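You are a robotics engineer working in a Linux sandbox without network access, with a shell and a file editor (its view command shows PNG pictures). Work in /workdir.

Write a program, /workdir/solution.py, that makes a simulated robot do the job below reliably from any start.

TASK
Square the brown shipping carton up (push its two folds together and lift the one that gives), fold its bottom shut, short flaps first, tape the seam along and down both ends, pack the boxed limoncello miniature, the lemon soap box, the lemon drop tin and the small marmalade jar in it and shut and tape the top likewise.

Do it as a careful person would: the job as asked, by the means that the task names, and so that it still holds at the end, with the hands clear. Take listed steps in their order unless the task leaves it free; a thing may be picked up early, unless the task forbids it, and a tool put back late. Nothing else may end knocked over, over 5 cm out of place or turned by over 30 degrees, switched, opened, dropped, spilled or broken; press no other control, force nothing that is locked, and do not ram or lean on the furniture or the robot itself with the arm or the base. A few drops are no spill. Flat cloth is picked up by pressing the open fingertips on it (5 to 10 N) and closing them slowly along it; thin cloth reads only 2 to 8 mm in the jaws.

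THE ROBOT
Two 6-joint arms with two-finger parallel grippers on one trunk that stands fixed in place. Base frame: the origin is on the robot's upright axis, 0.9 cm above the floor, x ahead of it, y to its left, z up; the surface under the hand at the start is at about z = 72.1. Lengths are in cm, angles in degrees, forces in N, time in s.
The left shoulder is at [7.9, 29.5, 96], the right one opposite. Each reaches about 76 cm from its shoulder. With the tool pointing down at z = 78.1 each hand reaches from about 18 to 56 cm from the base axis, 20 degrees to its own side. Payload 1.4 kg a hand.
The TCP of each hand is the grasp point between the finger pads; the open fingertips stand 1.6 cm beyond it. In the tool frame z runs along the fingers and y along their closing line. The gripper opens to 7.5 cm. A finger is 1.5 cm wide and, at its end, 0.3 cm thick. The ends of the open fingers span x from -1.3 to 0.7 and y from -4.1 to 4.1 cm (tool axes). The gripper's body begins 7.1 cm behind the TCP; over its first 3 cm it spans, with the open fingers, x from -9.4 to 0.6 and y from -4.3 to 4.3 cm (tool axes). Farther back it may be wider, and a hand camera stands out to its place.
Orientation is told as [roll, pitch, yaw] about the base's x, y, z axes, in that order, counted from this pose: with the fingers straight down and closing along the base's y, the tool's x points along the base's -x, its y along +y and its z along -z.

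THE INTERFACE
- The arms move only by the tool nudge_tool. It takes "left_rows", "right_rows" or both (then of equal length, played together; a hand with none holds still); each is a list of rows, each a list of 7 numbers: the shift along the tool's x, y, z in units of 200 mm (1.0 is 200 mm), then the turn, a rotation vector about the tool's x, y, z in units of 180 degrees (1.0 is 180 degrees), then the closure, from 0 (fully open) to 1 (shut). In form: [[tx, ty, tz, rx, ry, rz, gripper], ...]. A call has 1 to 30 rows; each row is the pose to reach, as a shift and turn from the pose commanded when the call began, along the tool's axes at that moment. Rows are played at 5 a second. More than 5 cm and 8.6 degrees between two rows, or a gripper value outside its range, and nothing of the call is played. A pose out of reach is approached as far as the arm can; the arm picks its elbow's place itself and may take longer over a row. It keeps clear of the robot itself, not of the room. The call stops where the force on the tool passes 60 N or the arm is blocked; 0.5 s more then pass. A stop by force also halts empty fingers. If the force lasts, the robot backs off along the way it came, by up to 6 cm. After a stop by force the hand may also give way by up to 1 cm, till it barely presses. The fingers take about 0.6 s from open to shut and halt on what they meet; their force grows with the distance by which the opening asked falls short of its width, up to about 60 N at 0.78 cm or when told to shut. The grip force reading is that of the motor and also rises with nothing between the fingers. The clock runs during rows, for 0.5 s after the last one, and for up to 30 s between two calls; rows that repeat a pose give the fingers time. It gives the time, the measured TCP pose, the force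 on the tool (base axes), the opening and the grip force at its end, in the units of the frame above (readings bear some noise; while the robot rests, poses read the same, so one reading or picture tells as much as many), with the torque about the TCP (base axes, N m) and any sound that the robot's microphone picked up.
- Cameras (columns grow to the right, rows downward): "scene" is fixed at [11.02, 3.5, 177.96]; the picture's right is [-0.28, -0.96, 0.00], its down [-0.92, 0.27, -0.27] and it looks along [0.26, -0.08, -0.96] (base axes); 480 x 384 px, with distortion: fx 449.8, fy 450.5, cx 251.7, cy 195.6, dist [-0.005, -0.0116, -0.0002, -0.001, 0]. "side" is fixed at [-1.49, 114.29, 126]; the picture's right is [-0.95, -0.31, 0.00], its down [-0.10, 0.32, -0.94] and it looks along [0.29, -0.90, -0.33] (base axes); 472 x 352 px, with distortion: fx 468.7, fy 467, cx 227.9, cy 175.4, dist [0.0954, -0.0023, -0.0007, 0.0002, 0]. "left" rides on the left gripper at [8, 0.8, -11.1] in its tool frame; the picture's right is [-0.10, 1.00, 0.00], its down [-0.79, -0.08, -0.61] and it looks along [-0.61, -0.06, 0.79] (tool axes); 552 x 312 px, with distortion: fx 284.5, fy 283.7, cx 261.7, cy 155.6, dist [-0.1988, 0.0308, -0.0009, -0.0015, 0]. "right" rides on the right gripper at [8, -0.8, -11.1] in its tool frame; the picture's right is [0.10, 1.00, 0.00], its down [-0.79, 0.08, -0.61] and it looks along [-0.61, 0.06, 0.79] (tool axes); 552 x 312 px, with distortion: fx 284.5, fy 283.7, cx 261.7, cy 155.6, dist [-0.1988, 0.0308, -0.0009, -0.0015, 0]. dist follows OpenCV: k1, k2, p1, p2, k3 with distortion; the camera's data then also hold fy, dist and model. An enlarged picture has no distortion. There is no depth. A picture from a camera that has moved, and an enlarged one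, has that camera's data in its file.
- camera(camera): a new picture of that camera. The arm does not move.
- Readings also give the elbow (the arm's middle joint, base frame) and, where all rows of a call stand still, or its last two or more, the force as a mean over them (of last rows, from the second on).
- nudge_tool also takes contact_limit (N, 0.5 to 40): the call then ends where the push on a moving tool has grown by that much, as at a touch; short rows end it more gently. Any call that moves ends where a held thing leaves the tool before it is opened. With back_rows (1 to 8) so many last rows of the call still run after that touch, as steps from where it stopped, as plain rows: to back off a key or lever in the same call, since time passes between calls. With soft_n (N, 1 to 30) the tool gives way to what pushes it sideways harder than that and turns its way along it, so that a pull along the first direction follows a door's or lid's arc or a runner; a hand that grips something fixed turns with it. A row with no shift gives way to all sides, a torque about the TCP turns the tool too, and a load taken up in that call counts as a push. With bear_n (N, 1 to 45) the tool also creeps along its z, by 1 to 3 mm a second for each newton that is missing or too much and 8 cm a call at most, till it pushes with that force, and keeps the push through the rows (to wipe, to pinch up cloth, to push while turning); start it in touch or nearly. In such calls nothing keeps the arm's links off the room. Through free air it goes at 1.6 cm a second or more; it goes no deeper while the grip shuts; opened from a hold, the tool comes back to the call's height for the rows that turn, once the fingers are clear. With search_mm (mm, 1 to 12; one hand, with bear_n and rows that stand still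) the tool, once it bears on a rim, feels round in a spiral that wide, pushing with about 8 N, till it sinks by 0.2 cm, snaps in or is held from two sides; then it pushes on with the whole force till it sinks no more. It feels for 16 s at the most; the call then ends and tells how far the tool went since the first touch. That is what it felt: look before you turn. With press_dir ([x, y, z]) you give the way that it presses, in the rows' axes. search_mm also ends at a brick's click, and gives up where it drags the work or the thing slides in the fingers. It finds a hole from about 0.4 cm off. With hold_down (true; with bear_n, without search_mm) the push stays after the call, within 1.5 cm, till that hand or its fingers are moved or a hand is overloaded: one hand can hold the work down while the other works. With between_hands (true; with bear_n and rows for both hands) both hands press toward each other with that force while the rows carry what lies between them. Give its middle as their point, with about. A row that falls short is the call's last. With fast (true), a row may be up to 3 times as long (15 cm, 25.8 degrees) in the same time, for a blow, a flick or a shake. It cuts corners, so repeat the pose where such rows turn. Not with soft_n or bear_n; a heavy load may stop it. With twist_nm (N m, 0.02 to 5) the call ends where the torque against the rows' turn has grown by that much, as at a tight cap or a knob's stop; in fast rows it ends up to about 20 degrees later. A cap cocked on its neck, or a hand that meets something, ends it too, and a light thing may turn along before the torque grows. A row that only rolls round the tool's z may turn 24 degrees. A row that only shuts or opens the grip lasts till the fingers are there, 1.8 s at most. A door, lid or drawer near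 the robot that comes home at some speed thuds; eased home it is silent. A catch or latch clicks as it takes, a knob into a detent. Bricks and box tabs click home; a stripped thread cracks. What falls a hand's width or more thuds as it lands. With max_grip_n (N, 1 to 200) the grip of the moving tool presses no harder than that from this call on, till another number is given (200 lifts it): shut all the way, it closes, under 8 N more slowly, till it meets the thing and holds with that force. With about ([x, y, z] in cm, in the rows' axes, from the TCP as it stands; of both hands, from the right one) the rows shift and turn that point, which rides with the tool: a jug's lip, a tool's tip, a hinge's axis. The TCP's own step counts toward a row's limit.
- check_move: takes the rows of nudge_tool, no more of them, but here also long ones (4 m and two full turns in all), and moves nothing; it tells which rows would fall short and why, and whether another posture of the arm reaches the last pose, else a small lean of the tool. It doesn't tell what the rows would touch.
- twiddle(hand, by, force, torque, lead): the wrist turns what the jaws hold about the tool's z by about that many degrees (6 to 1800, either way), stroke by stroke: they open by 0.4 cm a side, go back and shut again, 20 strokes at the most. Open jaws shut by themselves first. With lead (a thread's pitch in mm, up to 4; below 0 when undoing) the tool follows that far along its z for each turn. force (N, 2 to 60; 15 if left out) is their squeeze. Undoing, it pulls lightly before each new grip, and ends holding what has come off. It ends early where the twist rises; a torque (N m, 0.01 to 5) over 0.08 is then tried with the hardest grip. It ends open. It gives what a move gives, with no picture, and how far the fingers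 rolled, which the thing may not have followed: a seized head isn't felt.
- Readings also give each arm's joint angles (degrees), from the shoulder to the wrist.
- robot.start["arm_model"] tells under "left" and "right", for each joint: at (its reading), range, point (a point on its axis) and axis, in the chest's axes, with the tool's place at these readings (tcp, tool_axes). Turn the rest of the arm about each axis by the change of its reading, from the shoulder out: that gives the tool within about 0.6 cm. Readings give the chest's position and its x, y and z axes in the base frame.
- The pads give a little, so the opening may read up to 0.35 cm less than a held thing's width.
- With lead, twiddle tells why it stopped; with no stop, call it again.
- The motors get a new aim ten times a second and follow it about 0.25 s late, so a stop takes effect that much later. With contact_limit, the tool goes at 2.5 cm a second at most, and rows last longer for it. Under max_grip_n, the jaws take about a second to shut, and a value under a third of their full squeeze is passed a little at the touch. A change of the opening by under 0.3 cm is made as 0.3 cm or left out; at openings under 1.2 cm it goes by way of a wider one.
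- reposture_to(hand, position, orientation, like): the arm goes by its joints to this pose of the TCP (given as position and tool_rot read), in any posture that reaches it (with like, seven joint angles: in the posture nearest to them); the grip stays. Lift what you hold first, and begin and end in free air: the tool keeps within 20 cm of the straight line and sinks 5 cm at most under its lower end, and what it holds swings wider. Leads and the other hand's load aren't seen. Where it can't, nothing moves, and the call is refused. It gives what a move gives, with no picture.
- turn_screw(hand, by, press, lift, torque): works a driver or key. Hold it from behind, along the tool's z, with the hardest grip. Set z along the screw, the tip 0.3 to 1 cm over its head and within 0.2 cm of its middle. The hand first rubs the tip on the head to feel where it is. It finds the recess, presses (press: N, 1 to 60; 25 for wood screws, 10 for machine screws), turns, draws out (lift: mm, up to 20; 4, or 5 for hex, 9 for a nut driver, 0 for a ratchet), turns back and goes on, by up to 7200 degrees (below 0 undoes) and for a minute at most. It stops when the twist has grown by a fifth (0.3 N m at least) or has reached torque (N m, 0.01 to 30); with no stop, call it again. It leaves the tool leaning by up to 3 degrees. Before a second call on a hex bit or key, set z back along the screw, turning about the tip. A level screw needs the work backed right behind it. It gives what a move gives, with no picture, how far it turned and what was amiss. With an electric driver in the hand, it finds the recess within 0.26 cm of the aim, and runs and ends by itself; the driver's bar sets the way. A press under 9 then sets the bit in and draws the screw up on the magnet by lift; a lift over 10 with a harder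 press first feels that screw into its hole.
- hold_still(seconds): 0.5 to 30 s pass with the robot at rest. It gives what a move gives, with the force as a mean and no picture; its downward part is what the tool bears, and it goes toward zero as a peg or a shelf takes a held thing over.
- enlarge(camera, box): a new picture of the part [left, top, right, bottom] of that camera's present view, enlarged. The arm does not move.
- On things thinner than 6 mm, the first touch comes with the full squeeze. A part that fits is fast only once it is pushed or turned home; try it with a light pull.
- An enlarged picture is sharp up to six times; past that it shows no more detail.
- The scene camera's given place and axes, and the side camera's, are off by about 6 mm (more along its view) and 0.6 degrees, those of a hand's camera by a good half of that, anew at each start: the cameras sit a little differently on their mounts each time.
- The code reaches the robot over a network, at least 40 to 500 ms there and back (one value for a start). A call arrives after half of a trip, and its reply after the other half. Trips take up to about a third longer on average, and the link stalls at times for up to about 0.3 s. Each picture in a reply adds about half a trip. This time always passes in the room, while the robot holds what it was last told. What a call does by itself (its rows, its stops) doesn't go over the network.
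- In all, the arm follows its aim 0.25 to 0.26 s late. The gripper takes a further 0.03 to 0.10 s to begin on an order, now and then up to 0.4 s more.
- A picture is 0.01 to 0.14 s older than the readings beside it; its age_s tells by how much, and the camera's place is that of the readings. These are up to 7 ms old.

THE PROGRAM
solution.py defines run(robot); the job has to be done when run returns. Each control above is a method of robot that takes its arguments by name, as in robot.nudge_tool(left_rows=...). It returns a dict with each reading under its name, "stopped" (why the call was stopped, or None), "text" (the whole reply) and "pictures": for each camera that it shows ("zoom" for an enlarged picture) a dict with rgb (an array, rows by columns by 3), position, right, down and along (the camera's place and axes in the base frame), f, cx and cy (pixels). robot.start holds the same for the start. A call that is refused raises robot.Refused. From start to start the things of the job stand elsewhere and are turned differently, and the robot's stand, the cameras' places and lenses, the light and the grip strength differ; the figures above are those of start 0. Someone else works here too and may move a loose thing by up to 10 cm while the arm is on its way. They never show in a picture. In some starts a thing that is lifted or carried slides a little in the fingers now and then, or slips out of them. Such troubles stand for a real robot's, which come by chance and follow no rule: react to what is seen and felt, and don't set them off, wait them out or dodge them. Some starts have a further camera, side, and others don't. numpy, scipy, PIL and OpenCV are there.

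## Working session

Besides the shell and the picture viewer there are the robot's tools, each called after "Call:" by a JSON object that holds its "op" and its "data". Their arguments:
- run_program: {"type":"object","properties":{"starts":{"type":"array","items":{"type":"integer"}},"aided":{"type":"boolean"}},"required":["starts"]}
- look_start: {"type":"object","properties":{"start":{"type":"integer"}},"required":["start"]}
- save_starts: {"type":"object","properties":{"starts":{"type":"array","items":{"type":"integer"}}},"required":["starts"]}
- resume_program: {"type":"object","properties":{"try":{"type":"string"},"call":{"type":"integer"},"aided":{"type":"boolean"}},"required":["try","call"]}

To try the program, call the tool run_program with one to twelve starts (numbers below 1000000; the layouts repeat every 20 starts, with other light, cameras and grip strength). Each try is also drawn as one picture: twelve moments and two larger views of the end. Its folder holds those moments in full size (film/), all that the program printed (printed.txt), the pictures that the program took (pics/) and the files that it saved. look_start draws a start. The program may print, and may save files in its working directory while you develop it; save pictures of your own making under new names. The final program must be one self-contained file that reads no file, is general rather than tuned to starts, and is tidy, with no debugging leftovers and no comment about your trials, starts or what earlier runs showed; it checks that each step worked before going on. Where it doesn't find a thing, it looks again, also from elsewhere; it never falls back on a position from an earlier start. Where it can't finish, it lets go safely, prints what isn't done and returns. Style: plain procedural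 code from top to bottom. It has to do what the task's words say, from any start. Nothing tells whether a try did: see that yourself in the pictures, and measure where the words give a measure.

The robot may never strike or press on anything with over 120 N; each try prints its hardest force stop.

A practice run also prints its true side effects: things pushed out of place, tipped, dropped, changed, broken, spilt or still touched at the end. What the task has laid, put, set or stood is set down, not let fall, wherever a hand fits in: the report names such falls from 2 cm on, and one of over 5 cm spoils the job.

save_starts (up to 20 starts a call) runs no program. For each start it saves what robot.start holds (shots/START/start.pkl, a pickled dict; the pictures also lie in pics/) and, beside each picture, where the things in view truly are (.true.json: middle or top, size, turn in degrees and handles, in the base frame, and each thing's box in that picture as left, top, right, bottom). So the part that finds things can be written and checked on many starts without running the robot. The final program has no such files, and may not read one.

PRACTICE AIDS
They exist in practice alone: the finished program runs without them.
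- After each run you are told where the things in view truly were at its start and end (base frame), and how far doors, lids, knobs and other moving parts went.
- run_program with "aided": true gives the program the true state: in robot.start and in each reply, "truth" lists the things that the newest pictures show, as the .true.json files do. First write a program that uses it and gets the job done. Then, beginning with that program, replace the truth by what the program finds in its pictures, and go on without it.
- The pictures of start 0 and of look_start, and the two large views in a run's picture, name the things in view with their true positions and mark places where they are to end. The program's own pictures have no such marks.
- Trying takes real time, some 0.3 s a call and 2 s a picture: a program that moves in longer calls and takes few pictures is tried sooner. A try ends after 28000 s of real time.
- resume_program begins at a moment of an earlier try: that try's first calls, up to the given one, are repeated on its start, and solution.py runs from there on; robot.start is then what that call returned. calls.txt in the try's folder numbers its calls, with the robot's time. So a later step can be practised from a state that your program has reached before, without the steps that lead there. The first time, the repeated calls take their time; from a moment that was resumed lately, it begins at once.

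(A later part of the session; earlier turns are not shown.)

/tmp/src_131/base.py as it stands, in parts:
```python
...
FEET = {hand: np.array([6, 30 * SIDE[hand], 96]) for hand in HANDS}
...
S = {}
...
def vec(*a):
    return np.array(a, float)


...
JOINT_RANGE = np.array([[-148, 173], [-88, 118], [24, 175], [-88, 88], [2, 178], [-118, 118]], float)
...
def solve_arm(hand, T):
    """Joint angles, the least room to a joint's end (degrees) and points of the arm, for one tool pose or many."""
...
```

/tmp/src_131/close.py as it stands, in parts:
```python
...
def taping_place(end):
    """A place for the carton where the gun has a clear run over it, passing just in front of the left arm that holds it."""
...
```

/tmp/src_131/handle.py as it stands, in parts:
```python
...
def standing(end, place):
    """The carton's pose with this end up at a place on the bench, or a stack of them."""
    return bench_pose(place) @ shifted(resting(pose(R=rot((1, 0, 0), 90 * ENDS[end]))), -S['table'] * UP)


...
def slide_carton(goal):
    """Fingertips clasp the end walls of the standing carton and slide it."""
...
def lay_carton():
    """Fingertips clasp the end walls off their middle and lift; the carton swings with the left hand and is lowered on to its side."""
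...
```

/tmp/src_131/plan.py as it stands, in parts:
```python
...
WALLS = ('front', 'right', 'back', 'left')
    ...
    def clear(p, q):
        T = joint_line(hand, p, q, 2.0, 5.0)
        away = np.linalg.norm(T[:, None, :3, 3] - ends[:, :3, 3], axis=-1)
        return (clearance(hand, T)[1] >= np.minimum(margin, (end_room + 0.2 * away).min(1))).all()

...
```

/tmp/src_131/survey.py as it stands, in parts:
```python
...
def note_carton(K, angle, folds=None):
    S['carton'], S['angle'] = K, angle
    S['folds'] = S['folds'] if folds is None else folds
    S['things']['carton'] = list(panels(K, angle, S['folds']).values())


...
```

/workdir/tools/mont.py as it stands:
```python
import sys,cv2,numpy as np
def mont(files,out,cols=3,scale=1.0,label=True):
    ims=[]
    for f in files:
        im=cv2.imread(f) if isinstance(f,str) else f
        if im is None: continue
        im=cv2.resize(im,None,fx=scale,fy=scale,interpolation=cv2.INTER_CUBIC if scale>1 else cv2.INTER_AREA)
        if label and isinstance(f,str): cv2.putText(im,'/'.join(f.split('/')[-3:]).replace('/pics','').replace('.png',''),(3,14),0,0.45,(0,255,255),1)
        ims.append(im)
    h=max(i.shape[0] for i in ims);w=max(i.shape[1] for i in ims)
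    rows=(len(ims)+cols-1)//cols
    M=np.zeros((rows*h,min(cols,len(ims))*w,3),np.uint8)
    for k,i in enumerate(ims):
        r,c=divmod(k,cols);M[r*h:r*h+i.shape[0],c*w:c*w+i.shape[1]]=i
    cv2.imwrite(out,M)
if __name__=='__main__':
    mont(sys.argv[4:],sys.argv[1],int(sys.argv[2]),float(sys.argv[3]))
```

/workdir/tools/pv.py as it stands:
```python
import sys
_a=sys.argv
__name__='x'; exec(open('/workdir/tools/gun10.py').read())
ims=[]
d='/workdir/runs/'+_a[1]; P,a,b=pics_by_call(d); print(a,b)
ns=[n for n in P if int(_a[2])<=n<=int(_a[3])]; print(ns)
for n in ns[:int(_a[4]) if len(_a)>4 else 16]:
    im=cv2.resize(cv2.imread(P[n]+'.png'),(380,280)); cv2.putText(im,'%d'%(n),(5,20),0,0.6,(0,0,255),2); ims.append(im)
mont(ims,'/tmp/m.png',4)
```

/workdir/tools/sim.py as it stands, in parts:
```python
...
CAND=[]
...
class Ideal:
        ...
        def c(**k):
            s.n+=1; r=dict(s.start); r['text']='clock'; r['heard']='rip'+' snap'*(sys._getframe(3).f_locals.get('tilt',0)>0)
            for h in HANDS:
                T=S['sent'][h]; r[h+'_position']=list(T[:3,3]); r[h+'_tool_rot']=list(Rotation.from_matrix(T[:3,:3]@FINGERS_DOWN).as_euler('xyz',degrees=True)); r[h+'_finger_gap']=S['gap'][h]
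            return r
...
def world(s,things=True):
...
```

View /workdir/runs/130_start242/film.png

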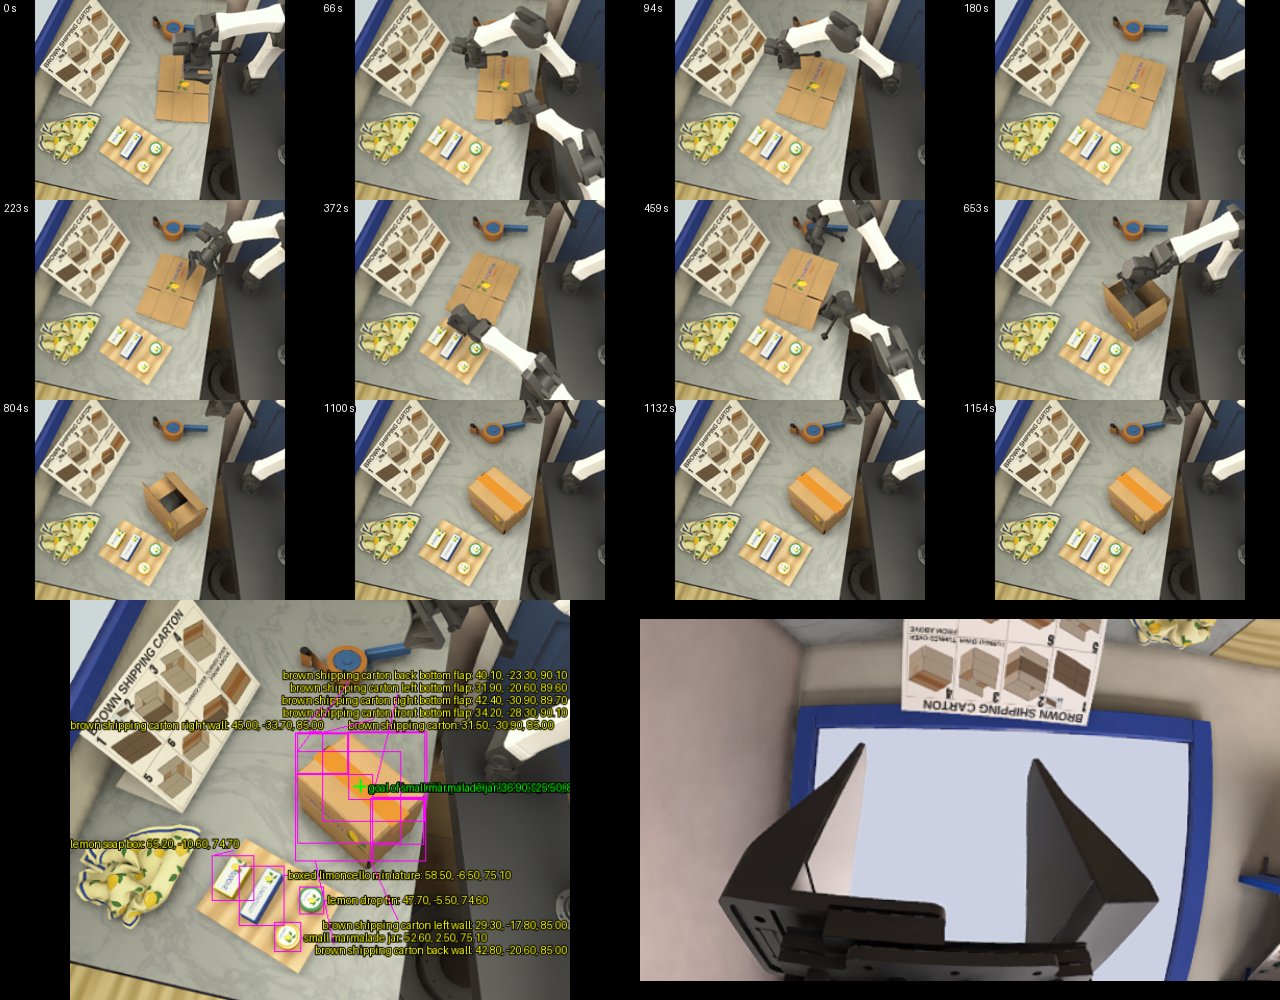

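```bash
cd /workdir && sed -n '/^def carton_way/,/^def flap_point/p' src/handle.py; sed -n 1,28p src/handle.py
```

```text
def carton_way(K, goal, lift):
    """Ten poses from one to the other. To be stood up, the carton is tipped about its far edge, carried as it hangs, and tipped on."""
    if K[2, :3] @ goal[2, :3] > 0.9:
        return [K] + [shifted(between(K, goal, t), lift * UP) for t in np.linspace(0, 1, 8)] + [goal]
    edge = -np.round(goal[2, :3]) * (HEIGHT / 2 + FLAP * (goal[2, 1] < 0)) - np.round(K[2, :3]) * WIDTH / 2
    swung = pose(R=rot(UP, heading(goal[:3, 0]) - heading(K[:3, 0]))) @ K
    way = []
    for k, (slide, rise) in enumerate(zip((0, 0, 0, 0, 0.15, 0.5, 0.85, 1, 1, 1), (0, 0, 0, 0, 2.5, 3, 2.5, 1.5, 0.3, 0))):
        R = between(K, swung, slide)[:3, :3] @ swung[:3, :3].T @ between(swung, goal, k / 9)[:3, :3]
        way.append(shifted(resting(placed((1 - slide) * at(K, edge) + slide * at(goal, edge), R, edge), S['angle']), rise * UP))
    return way


def plan_carry(K, goal, flaps, opening):
    """The best way to take the carton from one pose to another: merit, hand, its path, and the first and last step with shut jaws."""
    tipping, empty = K[2, :3] @ goal[2, :3] < 0.9, all(name in S['poses'] for name in GOODS)
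    way = carton_way(K, goal, 3.5 if empty else 1.6)
    scene = surroundings([(T, S['angle'], S['folds']) for T in [K] + way + [goal]])
    G, out, liking = (np.array(part) for part in zip(*(hold for flap in flaps for hold in flap_grips(flap))))
    liking -= np.repeat([1.5 * empty * (wall in SHORT) for wall, _ in flaps], len(G) // len(flaps))
    hanging = np.array([hold[0] for flap in flaps for hold in flap_grips(flap, -DROOP * (empty and not tipping))])
    exact = np.array(way) @ np.stack([G] + [hanging] * 8 + [G], 1)
    loose = [(a, b) for a in range(4 if abs(K[2, 1]) < 0.5 else 1) for b in (8, 9)] if tipping else [(0, 9)]
    paths = []
    for first, last in loose:
        R = exact[:, np.clip(np.arange(10), first, last), :3, :3]
        held = pose(exact[..., :3, 3] - exact[..., :3, 2] + R[..., 2], R)[:, [0, *range(10), 9]]
        held[:, 0, :3, 3] += 5 * out @ K[:3, :3].T
        held[:, -1, :3, 3] += 4.5 * out @ goal[:3, :3].T
        paths.append(held)
    paths, bonus = np.concatenate(paths), np.concatenate([liking - 0.2 * first - 0.4 * (9 - last) for first, last in loose])
    picks = {hand: choose(hand, paths, bonus, 2, opening=opening, partner=False, **scene) for hand in HANDS}
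    hand = max(HANDS, key=lambda h: picks[h][1])
    k, merit = picks[hand]
    return merit, hand, list(paths[k]), *loose[k // len(G)]


def carry_carton(goals, flaps):
    """A hand takes the carton by one of these flaps and sets it down in one of these poses."""
    K, opening = S['carton'], 6.5
    plans = [(*plan_carry(K, resting(goal, S['angle']), flaps, opening), resting(goal, S['angle'])) for goal in goals]
    merit, hand, path, first, last, goal = max(plans, key=lambda plan: plan[0])
    S['did'] = 'carry %s %.1f %d-%d to %s' % (hand[0], merit, first, last, fm([*goal[:2, 3], heading(goal[:3, 0])], 0))  #dev
    park(other(hand))
    travel(hand, path[0], opening)
    if K[2, :3] @ goal[2, :3] < 0.9:
        S['outcomes'] = [(goal, S['angle']), (K, S['angle'])]
    move(speed=6, **{hand: path[1:first + 2]})
    grip(wait=5, **{hand: 0})
    if gap(hand) > 0.1:
        follow(8, **{hand: path[first + 2:10] + path[9:last + 2]})
        release(hand, opening, path[-2:])
        note_carton(goal, S['angle'])
    else:
        S['did'] += ' MISSED'  #dev
        release(hand, opening, [eased(hand, shifted(path[first + 1], 5 * UP))])
    see_carton(angle_spread=4)


def slide_carton(goal):
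    """Fingertips clasp the end walls of the standing carton and slide it."""
    K, steps = S['carton'], (0, 0, 0.25, 0.5, 0.75, 1, 1)
    way = [between(K, goal, t) for t in steps]
    turns = slanted(range(0, 360, 15), range(20, 69, 8), range(0, 360, 15))
    paths = {hand: placed([at(T, (-SIDE[hand] * (LENGTH / 2 + 3 * (k in (0, 6))), 0, 0)) + 1.5 * UP for k, T in enumerate(way)],
                          gripping(turns, SIDE[hand] * way[3][:3, 0])) for hand in HANDS}
    paths = choose_pair(paths, dict.fromkeys(HANDS, 0), opening=0.1, touching=True, **surroundings([(T, S['angle'], S['folds']) for T in way]))
    for hand in HANDS:
        travel(hand, paths[hand][0], 0.1)
    clasp = {hand: [pressing(hand, T, (7 * SIDE[hand] * C[:3, 0], TIP)) for T, C in zip(paths[hand], way)] for hand in HANDS}
    move(speed=4, **{hand: [paths[hand][1], *clasp[hand][1:-1], *paths[hand][-2:]] for hand in HANDS})
    note_carton(goal, S['angle'])
    see_carton()


def shift_carton(end, place, leeway=1.0):
    """Takes the standing carton to a place, by an upright flap if there is one."""
    flaps = [(wall, end) for wall in WALLS if S['folds'].get((wall, end), 0) < 38]
    for attempt in range(3):
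        if np.linalg.norm((carton_place() - place) / (2, 2, 5)) < leeway + attempt:
            return
        if flaps:
            carry_carton([standing(end, place)], flaps)
        else:
            slide_carton(standing(end, place))


def gripping(turns, push):
    """Those of the hand rotations in which the pads, and not the smooth edge of the fingers, meet what is pushed this way."""
    return turns[np.abs(turns[:, :, 0] @ push + 0.17) < 0.25]


def lay_carton():
    """Fingertips clasp the end walls off their middle and lift; the carton swings with the left hand and is lowered on to its side."""
    K = S['carton']
    goal = resting(K @ pose(R=rot((1, 0, 0), -90)) @ pose((0, -2, 0)))
    upper, axis = np.sign(goal[2, 2]), K[:3, 0]
    edge, grasp = vec(0, HEIGHT / 2 + FLAP, -upper * WIDTH / 2), vec(0, -1, upper * 4.8)
    stages = np.array([(0, 0, 0, 3), (0, 0, 0, 0), (0.2, 0.2, 0.8, 0), (0.5, 0.8, 1.5, 0), (0.7, 1, 2, 0), (0.85, 1, 1, 0), (1, 1, -0.3, 0), (1, 1, 0, 3)])
    way = [placed((1 - slide) * at(K, edge) + slide * at(goal, edge) + rise * UP, between(K, goal, turn)[:3, :3], edge) for turn, slide, rise, _ in stages]
    turns = slanted(range(0, 360, 10), range(20, 90, 7), range(0, 360, 12))
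    rolls = np.array([rot(UP, np.sign(rotvec(goal[:3, :3] @ K[:3, :3].T) @ axis) * 110 * turn) for turn in stages[:, 0]])
    turns = {'left': turns[turns[:, :, 2] @ axis > 0.91][:, None] @ rolls, 'right': gripping(turns, -axis)[:, None]}
    points = {hand: np.array([at(T, grasp - (SIDE[hand] * (LENGTH / 2 + off), 0, 0)) for T, off in zip(way, stages[:, 3])]) for hand in HANDS}
    paths = choose_pair({hand: pose(points[hand] - turns[hand] @ TIP, turns[hand]) for hand in HANDS},
                        {hand: 4 * SIDE[hand] * turns[hand][:, 0, :, 2] @ axis for hand in HANDS},
                        opening=0.1, touching=True, **surroundings([(T, S['angle'], S['folds']) for T in way]))
    for hand in HANDS:
        travel(hand, paths[hand][0], 0.1)
    S['outcomes'] = [(goal, S['angle']), (K, S['angle'])]
    clasp = {hand: [pressing(hand, T, (7 * SIDE[hand] * axis, TIP)) for T in paths[hand]] for hand in HANDS}
    move(speed=4, wait=2, **{hand: [paths[hand][1], clasp[hand][1]] for hand in HANDS})
    miss = dict.fromkeys(HANDS, np.zeros(3))
    for k in (2, 2, 3, 3, 4, 5, 6):
        move(speed=5, turn_speed=20, **{hand: shifted(clasp[hand][k], miss[hand] * (k < 6)) for hand in HANDS})
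        for hand in HANDS:
            short = points[hand][k] - at(measured(hand), TIP)
            miss[hand] = np.clip(miss[hand] + 0.7 * (short - axis * (short @ axis)), -2, 2)
    move(speed=5, **{hand: list(paths[hand][-2:]) for hand in HANDS})
    note_carton(goal, S['angle'])
    see_carton()


def stand_carton(end):
    """Turns the carton till it stands with this end up."""
    for _ in range(6):
        K = S['carton']
        if ENDS[end] * K[2, 1] > 0.9:
            return
        if ENDS[end] * K[2, 1] < -0.9:
            lay_carton()
            continue
        goals = []
        for turn in (-15, 0, 15):
            shifts = grid_of(range(-8, 9, 2), range(-8, 9, 2), turn)
            merit = roominess(carton_place() + shifts) - np.linalg.norm(shifts[:, :2], axis=1) / 4
            goals.append(standing(end, carton_place() + shifts[merit.argmax()]))
        carry_carton(goals, [('back' if K[2, 2] > 0 else 'front', end)])
    raise Failed('the carton does not stand with its %s up' % end)


def flap_point(flap, angle, along, radius, side=1.0):
# ---------------------------------------------------------------- turning the carton and folding its flaps

SHORT, LONG = ('left', 'right'), ('front', 'back')
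FLAP_GAP, DROOP = 3.5, 7
STANDING_OUTLINE = outline((-LENGTH / 2, -WIDTH / 2), (LENGTH / 2, WIDTH / 2))


def resting(K, angle=90.0, folds=None):
    """The pose, raised or lowered till the carton stands on the bench."""
    lowest = min(at(T, CUBE * half)[:, 2].min() for T, half in panels(K, angle, S['folds'] if folds is None else folds).values())
    return shifted(K, (S['table'] - lowest) * UP)


def standing(end, place):
    """The carton's pose with this end up at a place on the bench, or a stack of them."""
    return bench_pose(place) @ shifted(resting(pose(R=rot((1, 0, 0), 90 * ENDS[end]))), -S['table'] * UP)


def carton_place():
    return vec(*S['carton'][:2, 3], wrap(heading(S['carton'][:3, 0]) + 90) - 90)


def roominess(places, points=STANDING_OUTLINE, overhang=0):
    """A merit for how free the carton would stand at each of these places."""
    room = room_for(bench_pose(places), points, overhang, 'carton')
    return np.minimum(room, 3) + 3 * np.minimum(room - 1.2, 0)
```

```bash
cd /workdir && cat > /tmp/ends.py <<'E'
import sys,glob
from PIL import Image,ImageDraw
runs=sorted(glob.glob('/workdir/runs/%s_start*'%sys.argv[1]))
W=Image.new('RGB',(4*480,3*384),'white')
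for k,r in enumerate(runs):
    im=Image.open(sorted(glob.glob(r+'/film/*.png'))[-1]).convert('RGB').resize((480,384)); ImageDraw.Draw(im).text((4,4),r[-3:],fill='red')
    W.paste(im,(480*(k%4),384*(k//4)))
W.save('/tmp/ends.png')
E
python3 /tmp/ends.py 130; sed -n '/^def tape_end/,$p' src/close.py; sed -n '/^def tape_shows/,/^def put_gun_back/p' src/tape.py; grep -n "^def " src/tape.py; ls tools exp
```

```text
def tape_end(end):
    """Tapes the seam, unless a whole run of the gun has been heard already, and looks whether the tape holds."""
    if S['taped'] != end:
        if least_fold([(wall, end) for wall in LONG]) == 90 and not tape_shows(end):
            see_carton(flaps=[(wall, end) for wall in LONG])
        shift_carton(end, taping_place(end), 2.5)
        fold_long_flaps(end)
        take_gun()
        S['taped'] = end if tape_seam(end) else None
        park('left')
        lay_gun()
        see_carton()
    if not (S['taped'] and tape_shows(end)):
        S['taped'] = None
        raise Failed('the tape does not hold the %s shut' % end)
    look_at_legs(end)  #dev
def tape_shows(end):
    """Whether the seam is of a warmer colour than the flaps beside it or else gleams, nearly all along."""
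    view = look('scene', S['carton'][:3, 3])
    spots = at(S['carton'], grid_of(np.linspace(-9, 9, 9), ENDS[end] * HEIGHT / 2, (-6, -5, 5, 6, -0.5, 0, 0.5)))
    cues = np.array([sample(view[cue], project(view, spots)[0]) for cue in ('warmth', 'light')]).reshape(2, 9, -1)
    contrast = (np.median(cues[..., 4:], 2) - np.median(cues[..., :4], 2)).max(0)
    print('   seam', fm(contrast, 1))  #dev
    return (contrast > 0.08).sum() >= 8
11:def gun_at(point, way, pitch):
17:def swing_gun(goal, wary):
38:def tip_gun_over(stance):
52:def turn_gun_over():
78:def see_gun(reach=15):
91:def bearing(G, push=(0, 0, 0)):
96:def gun_move():
109:def note_gun_held(balls):
113:def carry_gun(G):
121:def take_gun():
141:def put_gun_back():
151:def lay_gun():
160:def gun_over(end, ahead, rise):
165:def roller_now():
169:def rips_heard():
174:def roll(end, first, last, normal, push):
196:def best_hold(end, holds, bonus, stations, opening):
209:def hold_shut(end):
226:def hold_aside(end):
236:def cutting(end, tilt):
242:def tape_seam(end):
281:def tape_shows(end):
exp:
all.py
back.py
body.py
c1.py
e1.py
e10.py
e11.py
e12.py
e13.py
e14.py
e15.py
e16.py
e17.py
e18.py
e19.py
e2.py
e3.py
e4.py
e5.py
e6.py
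e7.py
e8.py
e9.py
early.py
f1.py
f2.py
f3.py
f4.py
flip.py
g1.py
g2.py
g3.py
g4.py
g5.py
g6.py
g7.py
gunroll.py
gunslip.py
h1.py
h2.py
h3.py
h4.py
jam.py
o1.py
p1.py
p2.py
p3.py
q1.py
q2.py
q3.py
s1.py
s2.py
s3.py
stuck.py
t1.py
t2.py
t3.py
t4.py

tools:
aa.py
body1.py
body2.py
build.py
cal.pkl
cal0.py
cal1.py
cal2.py
cal3.py
cal4.py
cal5.py
dry.py
dryall.sh
edge1.py
edge2.py
film.py
fs.py
gg.py
gl.py
gun10.py
gun11.py
gun12.py
gun9.py
ha.py
last.py
lay.pkl
lb.py
lc.py
leg1.py
lg.py
lg2.py
lg3.py
lg4.py
lg5.py
lg6.py
lg7.py
lg8.py
lib.py
lq.py
lt.py
maps.py
mkck.py
mont.py
ob.py
pv.py
sc.py
sim.py
sq.py
stiff.py
sub.py
sv.py
sv0.pkl
sv1.pkl
sv10.pkl
sv11.pkl
sv12.pkl
sv13.pkl
sv14.pkl
sv15.pkl
sv16.pkl
sv17.pkl
sv18.pkl
sv19.pkl
sv2.pkl
sv3.pkl
sv4.pkl
sv5.pkl
sv6.pkl
sv7.pkl
sv8.pkl
sv9.pkl
tips.py
tl.py
ts.py
tv.py
wid1.py
```

View /tmp/ends.png

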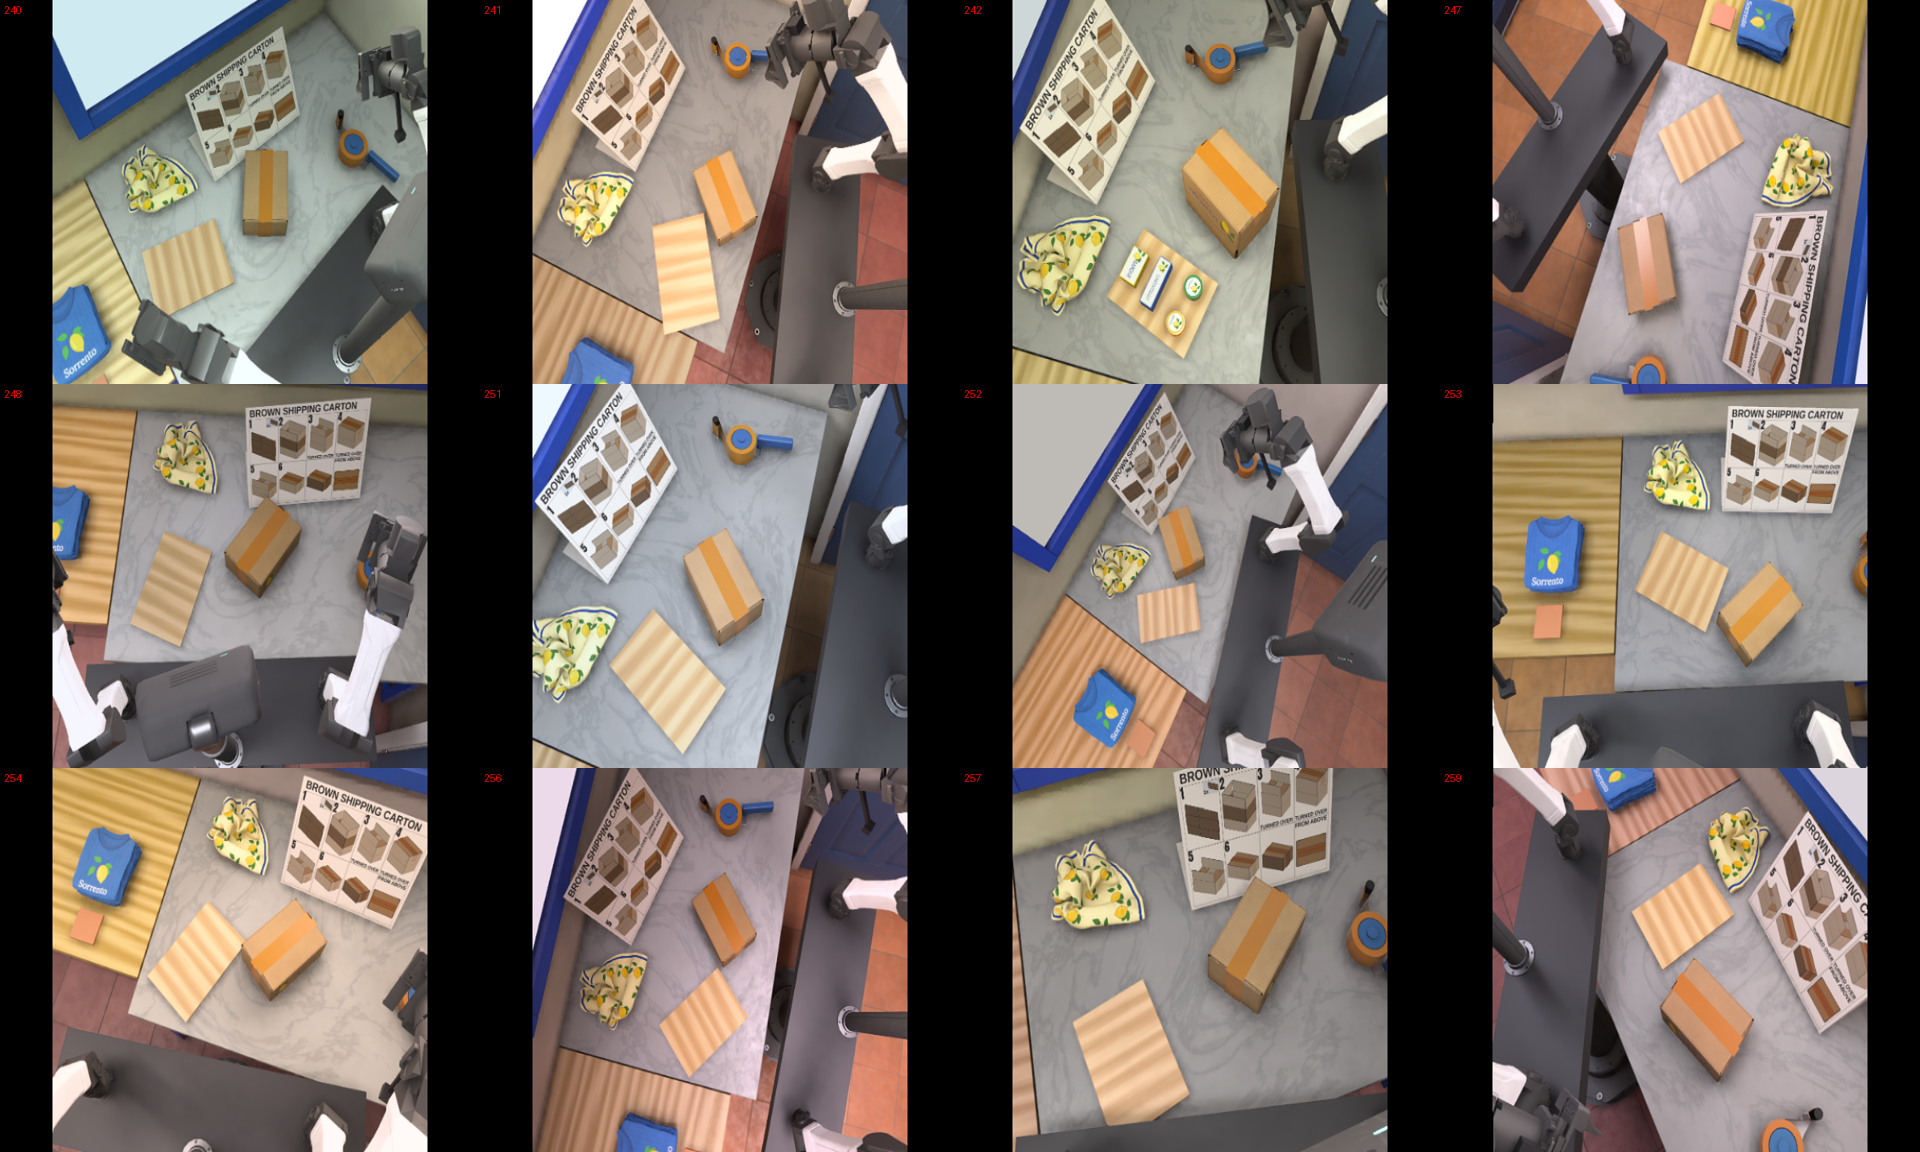

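```bash
cd /workdir && cat > /tmp/t12.py <<'E'
import os,sys
os.environ['PARTS']='base plan see spot find survey square handle tape close pack main dev'
exec(open('/workdir/tools/lib.py').read()); exec(open('/workdir/tools/sim.py').read())
say=print; print=nothing
class Stop(Exception): pass
_cp=choose_pair
def choose_pair(*a,**k):
    CAND.clear(); _cp(*a,**k); raise Stop()
shut={(w,'bottom'):90 for w in WALLS}
for s in map(int,sys.argv[1:]):
    world(s); S['verbose']=0
    for _ in (0,1): note_carton(standing('bottom',vec(40,-20,-50)),88,shut)
    p0=taping_place('bottom')
    for d in ((0,0,0),(-2,-3.7,8),(0,0,8),(0,0,-8),(-2,-4,0),(3,-4,0),(-3,-1,0),(3,2,0)):
        note_carton(standing('bottom',p0+d),88,shut); t=time.time()
        try: lay_carton()
        except Stop: pass
        a=' '.join('%s(%.1f,%.0f)'%(c[1][0],c[2],c[3]) for c in CAND); q=solve_arm('left',CAND[0][4])[0]
        try: slide_carton(standing('bottom',p0))
        except Stop: pass
        say(s,p0,d,a,fm(q,0),'slide',' '.join('%s(%.1f,%.0f)'%(c[1][0],c[2],c[3]) for c in CAND),'%.1fs'%(time.time()-t),flush=True)
say(JOINT_RANGE.T, FEET)
E
python3 /tmp/t12.py 2 12 & python3 /tmp/t12.py 1 13 > /tmp/o2.txt; wait; cat /tmp/o2.txt; python3 tools/pv.py 130_start242 440 510 12
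```

```text
2 [ 39.  -22.  -53.6] (0, 0, 0) l(0.5,11) r(1.0,7) (62 26 141 -64 82 -2) slide l(2.6,34) r(0.5,5) 0.2s
2 [ 39.  -22.  -53.6] (-2, -3.7, 8) l(-1.4,9) r(-0.1,5) (76 32 130 -58 106 -8) slide l(2.3,34) r(-0.6,6) 0.2s
2 [ 39.  -22.  -53.6] (0, 0, 8) l(-0.1,6) r(0.2,5) (71 28 138 -62 101 -9) slide l(2.4,34) r(-0.4,8) 0.2s
2 [ 39.  -22.  -53.6] (0, 0, -8) l(1.3,14) r(1.4,9) (58 25 143 -64 78 -3) slide l(2.3,34) r(0.5,5) 0.2s
2 [ 39.  -22.  -53.6] (-2, -4, 0) l(0.3,12) r(0.1,5) (68 30 135 -60 88 -1) slide l(2.6,34) r(0.1,6) 0.2s
2 [ 39.  -22.  -53.6] (3, -4, 0) l(1.4,12) r(0.1,5) (65 32 129 -58 95 1) slide l(2.6,34) r(-0.3,6) 0.2s
2 [ 39.  -22.  -53.6] (-3, -1, 0) l(0.0,10) r(1.0,6) (69 26 143 -65 89 -12) slide l(2.6,33) r(0.5,5) 0.2s
2 [ 39.  -22.  -53.6] (3, 2, 0) l(1.2,16) r(1.1,5) (73 33 140 -67 112 -54) slide l(2.6,34) r(0.5,5) 0.2s
12 [ 42.   -28.   -54.17] (0, 0, 0) l(1.4,12) r(-0.4,6) (72 42 126 -71 102 -47) slide l(3.0,42) r(-0.5,9) 0.3s
12 [ 42.   -28.   -54.17] (-2, -3.7, 8) l(0.5,21) r(-1.4,3) (74 40 113 -48 104 -9) slide l(2.4,45) r(-1.2,42) 0.3s
12 [ 42.   -28.   -54.17] (0, 0, 8) l(1.2,11) r(-0.8,6) (74 44 122 -69 104 -46) slide l(2.5,42) r(-1.2,39) 0.3s
12 [ 42.   -28.   -54.17] (0, 0, -8) l(2.1,12) r(0.9,6) (68 40 129 -72 98 -35) slide l(2.8,45) r(-0.5,9) 0.3s
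12 [ 42.   -28.   -54.17] (-2, -4, 0) l(1.1,10) r(-0.5,6) (71 38 116 -50 100 3) slide l(2.6,48) r(-0.8,7) 0.3s
12 [ 42.   -28.   -54.17] (3, -4, 0) l(2.2,19) r(-0.5,4) (69 46 113 -62 98 -35) slide l(3.0,42) r(-1.2,38) 0.3s
12 [ 42.   -28.   -54.17] (-3, -1, 0) l(0.7,13) r(-0.4,4) (72 41 129 -73 92 -48) slide l(2.6,46) r(-0.5,9) 0.2s
12 [ 42.   -28.   -54.17] (3, 2, 0) l(2.2,12) r(0.1,4) (65 40 128 -72 95 -35) slide l(3.0,41) r(-0.5,9) 0.2s
[[-148.  -88.   24.  -88.    2. -118.]
 [ 173.  118.  175.   88.  178.  118.]] {'left': array([ 6., 30., 96.]), 'right': array([  6., -30.,  96.])}
1 [ 39.  -22.  -53.6] (0, 0, 0) l(1.3,10) r(1.0,5) (69 24 141 -61 98 -10) slide l(2.7,32) r(0.5,3) 0.2s
1 [ 39.  -22.  -53.6] (-2, -3.7, 8) l(-0.9,14) r(-0.4,7) (78 31 130 -56 107 -20) slide l(2.4,35) r(-0.6,4) 0.2s
1 [ 39.  -22.  -53.6] (0, 0, 8) l(0.6,9) r(-0.1,5) (71 26 138 -59 101 -9) slide l(2.4,35) r(-0.4,6) 0.2s
1 [ 39.  -22.  -53.6] (0, 0, -8) l(1.3,20) r(1.4,7) (71 28 144 -68 101 -57) slide l(2.7,32) r(0.4,9) 0.2s
1 [ 39.  -22.  -53.6] (-2, -4, 0) l(0.5,14) r(-0.0,6) (68 27 134 -58 88 -1) slide l(2.6,35) r(0.1,4) 0.2s
1 [ 39.  -22.  -53.6] (3, -4, 0) l(2.1,11) r(-0.0,5) (71 39 131 -73 101 -47) slide l(2.7,32) r(-0.3,4) 0.2s
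1 [ 39.  -22.  -53.6] (-3, -1, 0) l(0.4,12) r(1.0,4) (69 23 142 -62 89 -12) slide l(2.7,30) r(0.5,3) 0.2s
1 [ 39.  -22.  -53.6] (3, 2, 0) l(1.4,10) r(1.0,8) (60 23 143 -62 90 0) slide l(2.7,32) r(0.5,3) 0.2s
13 [ 39.   -25.   -55.04] (0, 0, 0) l(0.7,14) r(0.3,6) (63 30 135 -61 84 -2) slide l(2.6,41) r(0.6,3) 0.2s
13 [ 39.   -25.   -55.04] (-2, -3.7, 8) l(-1.2,13) r(-0.6,6) (77 36 123 -54 106 -8) slide l(2.4,41) r(-0.5,6) 0.2s
13 [ 39.   -25.   -55.04] (0, 0, 8) l(-0.1,10) r(0.1,6) (72 32 131 -59 102 -9) slide l(2.4,41) r(-0.4,3) 0.2s
13 [ 39.   -25.   -55.04] (0, 0, -8) l(1.4,16) r(1.3,7) (60 29 137 -62 80 -2) slide l(2.9,39) r(0.3,5) 0.2s
13 [ 39.   -25.   -55.04] (-2, -4, 0) l(0.5,13) r(0.2,4) (69 33 128 -57 89 -0) slide l(2.6,41) r(-0.2,5) 0.2s
13 [ 39.   -25.   -55.04] (3, -4, 0) l(1.4,24) r(-0.2,5) (70 38 122 -56 100 -33) slide l(2.6,41) r(-0.3,7) 0.2s
13 [ 39.   -25.   -55.04] (-3, -1, 0) l(0.0,13) r(0.3,5) (70 30 136 -62 90 -12) slide l(2.6,39) r(0.2,6) 0.2s
13 [ 39.   -25.   -55.04] (3, 2, 0) l(1.5,11) r(0.7,8) (62 29 137 -62 92 1) slide l(2.6,41) r(0.6,3) 0.2s
[[-148.  -88.   24.  -88.    2. -118.]
 [ 173.  118.  175.   88.  178.  118.]] {'left': array([ 6., 30., 96.]), 'right': array([  6., -30.,  96.])}
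68 68
[450, 451, 452, 453, 460, 461, 462, 469, 470, 471, 478, 479, 480, 487, 488, 489, 496, 497, 498]
```

```bash
cd /workdir && sed -n '/^def gun_over/,/^def tape_shows/p' src/tape.py; sed -n '/^def pack_goods/,$p' src/pack.py; sed -n '/^def within_reach/,/^def /p' src/base.py
```

```text
def gun_over(end, ahead, rise):
    """The gun's pose with its roller so far along the seam from the middle, and so far above it."""
    return gun_at(seam_point(end, -ahead, rise), -S['carton'][:3, 0], np.interp(ahead, (-12, -7, 10.5, 12), (13, 18, 44, 54)))


def roller_now():
    return at(measured('right') @ inv(GUN_GRIP), ROLLER)


def rips_heard():
    """The tape rips every two centimetres or so as it comes off the roll, and snaps when it is cut."""
    return S['heard'].split('snap')[0].count('rip')


def roll(end, first, last, normal, push):
    """Presses the roller on a face of the carton and rolls it to a place or over the face's edge; tells how deep it ran."""
    miss, depths, rips = np.zeros(3), [], []
    for place in np.linspace(first, last, 2 + int(math.dist(first, last) / 1.4)):
        G, near_edge = gun_over(end, *place), abs(place[0]) > 9.5 and place[1] > -1.5
        if near_edge and 'rip' not in S['heard']:
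            break
        rips.append(S['heard'].count('rip'))
        move(right=bearing(shifted(G, miss), -(5 if near_edge else push) * normal), speed=4, wait=1)
        short = at(G, ROLLER) - roller_now()
        depths.append(short @ normal)
        miss = np.clip(miss + 0.6 * (short - normal * depths[-1]), -2.5, 2.5)
        if near_edge and depths[-1] > np.median(depths) + 1:
            break
        dragged = normal is UP and rips[-4:] == [S['heard'].count('rip')] * 4
        if depths[-1] > 3 or dragged:
            S['slippery'] = True
            move(right=bearing(shifted(G, 3 * normal)), speed=4)
            raise Failed('the carton gives way to the tape gun')
    return np.median(depths)


def best_hold(end, holds, bonus, stations, opening):
    """Of these poses, the one in which the left hand presses best while the gun passes these stations. A weak hold calls for a light push."""
    mates = np.array([gun_over(end, *station) @ GUN_GRIP for station in stations])
    shut = (S['carton'], S['angle'], {**S['folds'], **{(wall, end): 90 for wall in WALLS}})
    merit = merits('left', holds[:, None].repeat(len(mates), 1), bonus, opening=opening, touching=True, partner=mates, **surroundings([shut]))
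    best = np.argsort(-merit)[:400]
    aims, share = utmost('left', holds[best], (-HOLD * UP, TIP))
    k = np.argmax(merit[best] + 7 * share + 3 * np.minimum(arms_apart(aims[:, None], mates).min(1) - 7, 0))
    if S.get('verbose'): print('   hold %.1f share %.2f aim %.1f real %.1f' % (merit[best[k]] - bonus[best[k]], share[k], arms_apart(aims[k], mates).min(), 3 + clearance('left', holds[[best[k]] * len(mates)], opening, [], partner=mates)[1].min()), fm(solve_arm('left', holds[best[k]])[0], 0))  #dev
    S['slippery'] |= bool(share[k] < 0.76)
    return holds[best[k]], shut


def hold_shut(end):
    """The open fingers of the left hand, one on either side of the seam, press both long flaps down."""
    K = S['carton']
    turns = np.array([rot(UP, spin) @ rot(K[:3, 2], lean) @ axes(-UP, side * K[:3, 0]) for side in (1, -1) for lean in range(-50, 51, 5)
                      for spin in (0, -12, 12)])
    holds = placed([seam_point(end, along, 0.2) for along in (-3, -4.5)], turns).reshape(-1, 4, 4)
    bonus = -2 * holds[:, 2, 2] - np.abs(holds[:, :3, 1] @ K[:3, 0]) + np.tile((0.3, 0), len(turns))
    T, shut = best_hold(end, holds, bonus, [(-END_WALL, 1.2), (-7, 1.2)], FULL_GAP)
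    travel('left', eased('left', shifted(T, 9 * UP)), FULL_GAP)
    move(speed=4, left=eased('left', shifted(T, 4 * UP)))
    for push in (7, 14, 21, HOLD):
        height = np.clip(at(measured('left'), TIP)[2] - at(T, TIP)[2] - 2, 0, 2)
        move(speed=5, wait=1, left=pressing('left', shifted(T, height * UP), (-push * UP, TIP)))
    note_carton(*shut)
    return T


def hold_aside(end):
    """The closed fingers of the left hand press the carton down beside the way of the gun."""
    spots = [seam_point(end, along) + 6 * np.cross(UP, S['carton'][:3, 0]) for along in (-5, -2, 1, 4)]
    holds = placed(spots, edgewise(slanted(range(-170, -49, 8), range(20, 69, 8), range(0, 360, 10)), 0.58)).reshape(-1, 4, 4)
    T = best_hold(end, holds, -2 * holds[:, 2, 2], ((-7, 1.2), (-3, 1.2), (2, 1.2), (7, 1.2), (12, 1.2), (12.5, -5)), 0.1)[0]
    travel('left', eased('left', shifted(T, 3 * UP)), 0.1)
    move(left=[T] + [pressing('left', T, (-push * UP, TIP)) for push in (8, HOLD)], speed=5, wait=2)
    return T


def cutting(end, tilt):
    """The gun's pose at the end of its run, tilted on to its blade."""
    G = gun_over(end, END_WALL, -LEGS[end])
    return turned(G, at(G, ROLLER), np.cross(UP, S['carton'][:3, 0]), tilt)


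def tape_seam(end):
    """Runs the gun up one end wall, along the seam and down the other wall, and cuts the tape; tells whether all of it took."""
    hold, way, top, leg = hold_shut(end), -S['carton'][:3, 0], ROLLER_RADIUS, -LEGS[end]
    carry_gun(gun_over(end, -END_WALL - 3, -4))
    S['heard'] = ''
    for push in (4.8, 7) if S['slippery'] else (6.3, 9.5):
        move(right=bearing(gun_over(end, -END_WALL, leg)), speed=4)
        depth = roll(end, (-END_WALL, leg), (-END_WALL, top), -way, push)
        if 'rip' in S['heard']:
            break
        move(right=bearing(gun_over(end, -END_WALL - 2, -3)), speed=4)
    else:
        raise Failed('the end of the tape does not stick')
    S['heard'] = S['heard'].split('snap')[-1]
    first_leg = rips_heard()
    note_carton(shifted(S['carton'], np.clip(depth - ROLLER_GIVE, -1, 1.5) * way), S['angle'])
    roll(end, (np.clip((roller_now() - S['carton'][:3, 3]) @ way + 0.8, -9.2, -7.2), top), (-7, top), UP, max(push, 8))
    move(left=[hold, shifted(hold, 4 * way + 6 * UP)], speed=8)
    hold, before = hold_aside(end), rips_heard()
    roll(end, (-6, top), (10.3, top), UP, max(push, 8))
    seam, drop = rips_heard() - before, seam_point(end, 0, top)[2] - roller_now()[2]
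    below_edge = -2 - np.clip(drop, 0, 1)
    corner = (10.6, top), (END_WALL, top), (END_WALL + 0.7, 0), (END_WALL + 0.4, below_edge)
    move(right=[bearing(gun_over(end, *place)) for place in (corner if drop < 2 else corner[-1:])], speed=4)
    before = rips_heard() - (drop >= 2)
    roll(end, (END_WALL, below_edge), (END_WALL, leg), way, push)
    if rips_heard() == before + 1:
        roll(end, (END_WALL, leg - 0.4), (END_WALL, leg - 0.7), way, push)
    last_leg = rips_heard() - before
    for tilt in (26, 32, 38):
        move(right=[bearing(cutting(end, a), -4 * way) for a in (0, tilt)], speed=4, turn_speed=15, wait=2)
        if 'snap' in S['heard']:
            break
    move(right=[bearing(shifted(cutting(end, tilt), back * way)) for back in (0, 4)], speed=4)
    move(left=[hold, eased('left', shifted(hold, 5 * UP))], speed=8)
    print('   tape', first_leg, seam, last_leg, 'snap' in S['heard'], tilt, push)  #dev
    return min(first_leg, last_leg) >= 2 and seam >= 6 and 'snap' in S['heard']


def tape_shows(end):
def pack_goods():
    stand_carton('top')
    flaps = [(wall, 'top') for wall in SHORT]
    for _ in range(2):
        if max(S['folds'].get(flap, 0) for flap in flaps) > -12:
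            push_flaps(SHORT, 'top', -55)
            see_carton(flaps=flaps)
    shift_carton('top', free_place(vec(43, -28, -80), (4, 4, 8)))
    for name in BERTHS:
        if name in S['poses']:
            pack_thing(name)
            S['poses'].pop(name)
            S['things'].pop(name, None)
    if 'crack' in S['heard']:
        print('Trouble: one of the goods has cracked')
def within_reach(hand, path):
    """The nearest poses that the arm can take."""
    T = np.array(path)
    for k in range(7):
        T[:, :3, 3] += np.outer(~off_plate(hand, T), (0.5 * (k > 2), 0, 0.5))
        T = within_range(hand, solve_arm(hand, T)[0])
    if np.abs(T - path).max() > 4 or not reachable(hand, T).all():
        print('   unreachable', *[(fm(T[:3, 3]), fm(solve_arm(hand, T)[0], 0), '%.0f' % solve_arm(hand, T)[1]) for T in path if not reachable(hand, T)][-1:])  #dev
        raise Failed('the %s hand cannot reach where it should go' % hand)
    return T


def utmost(hand, T, *pushes):
```

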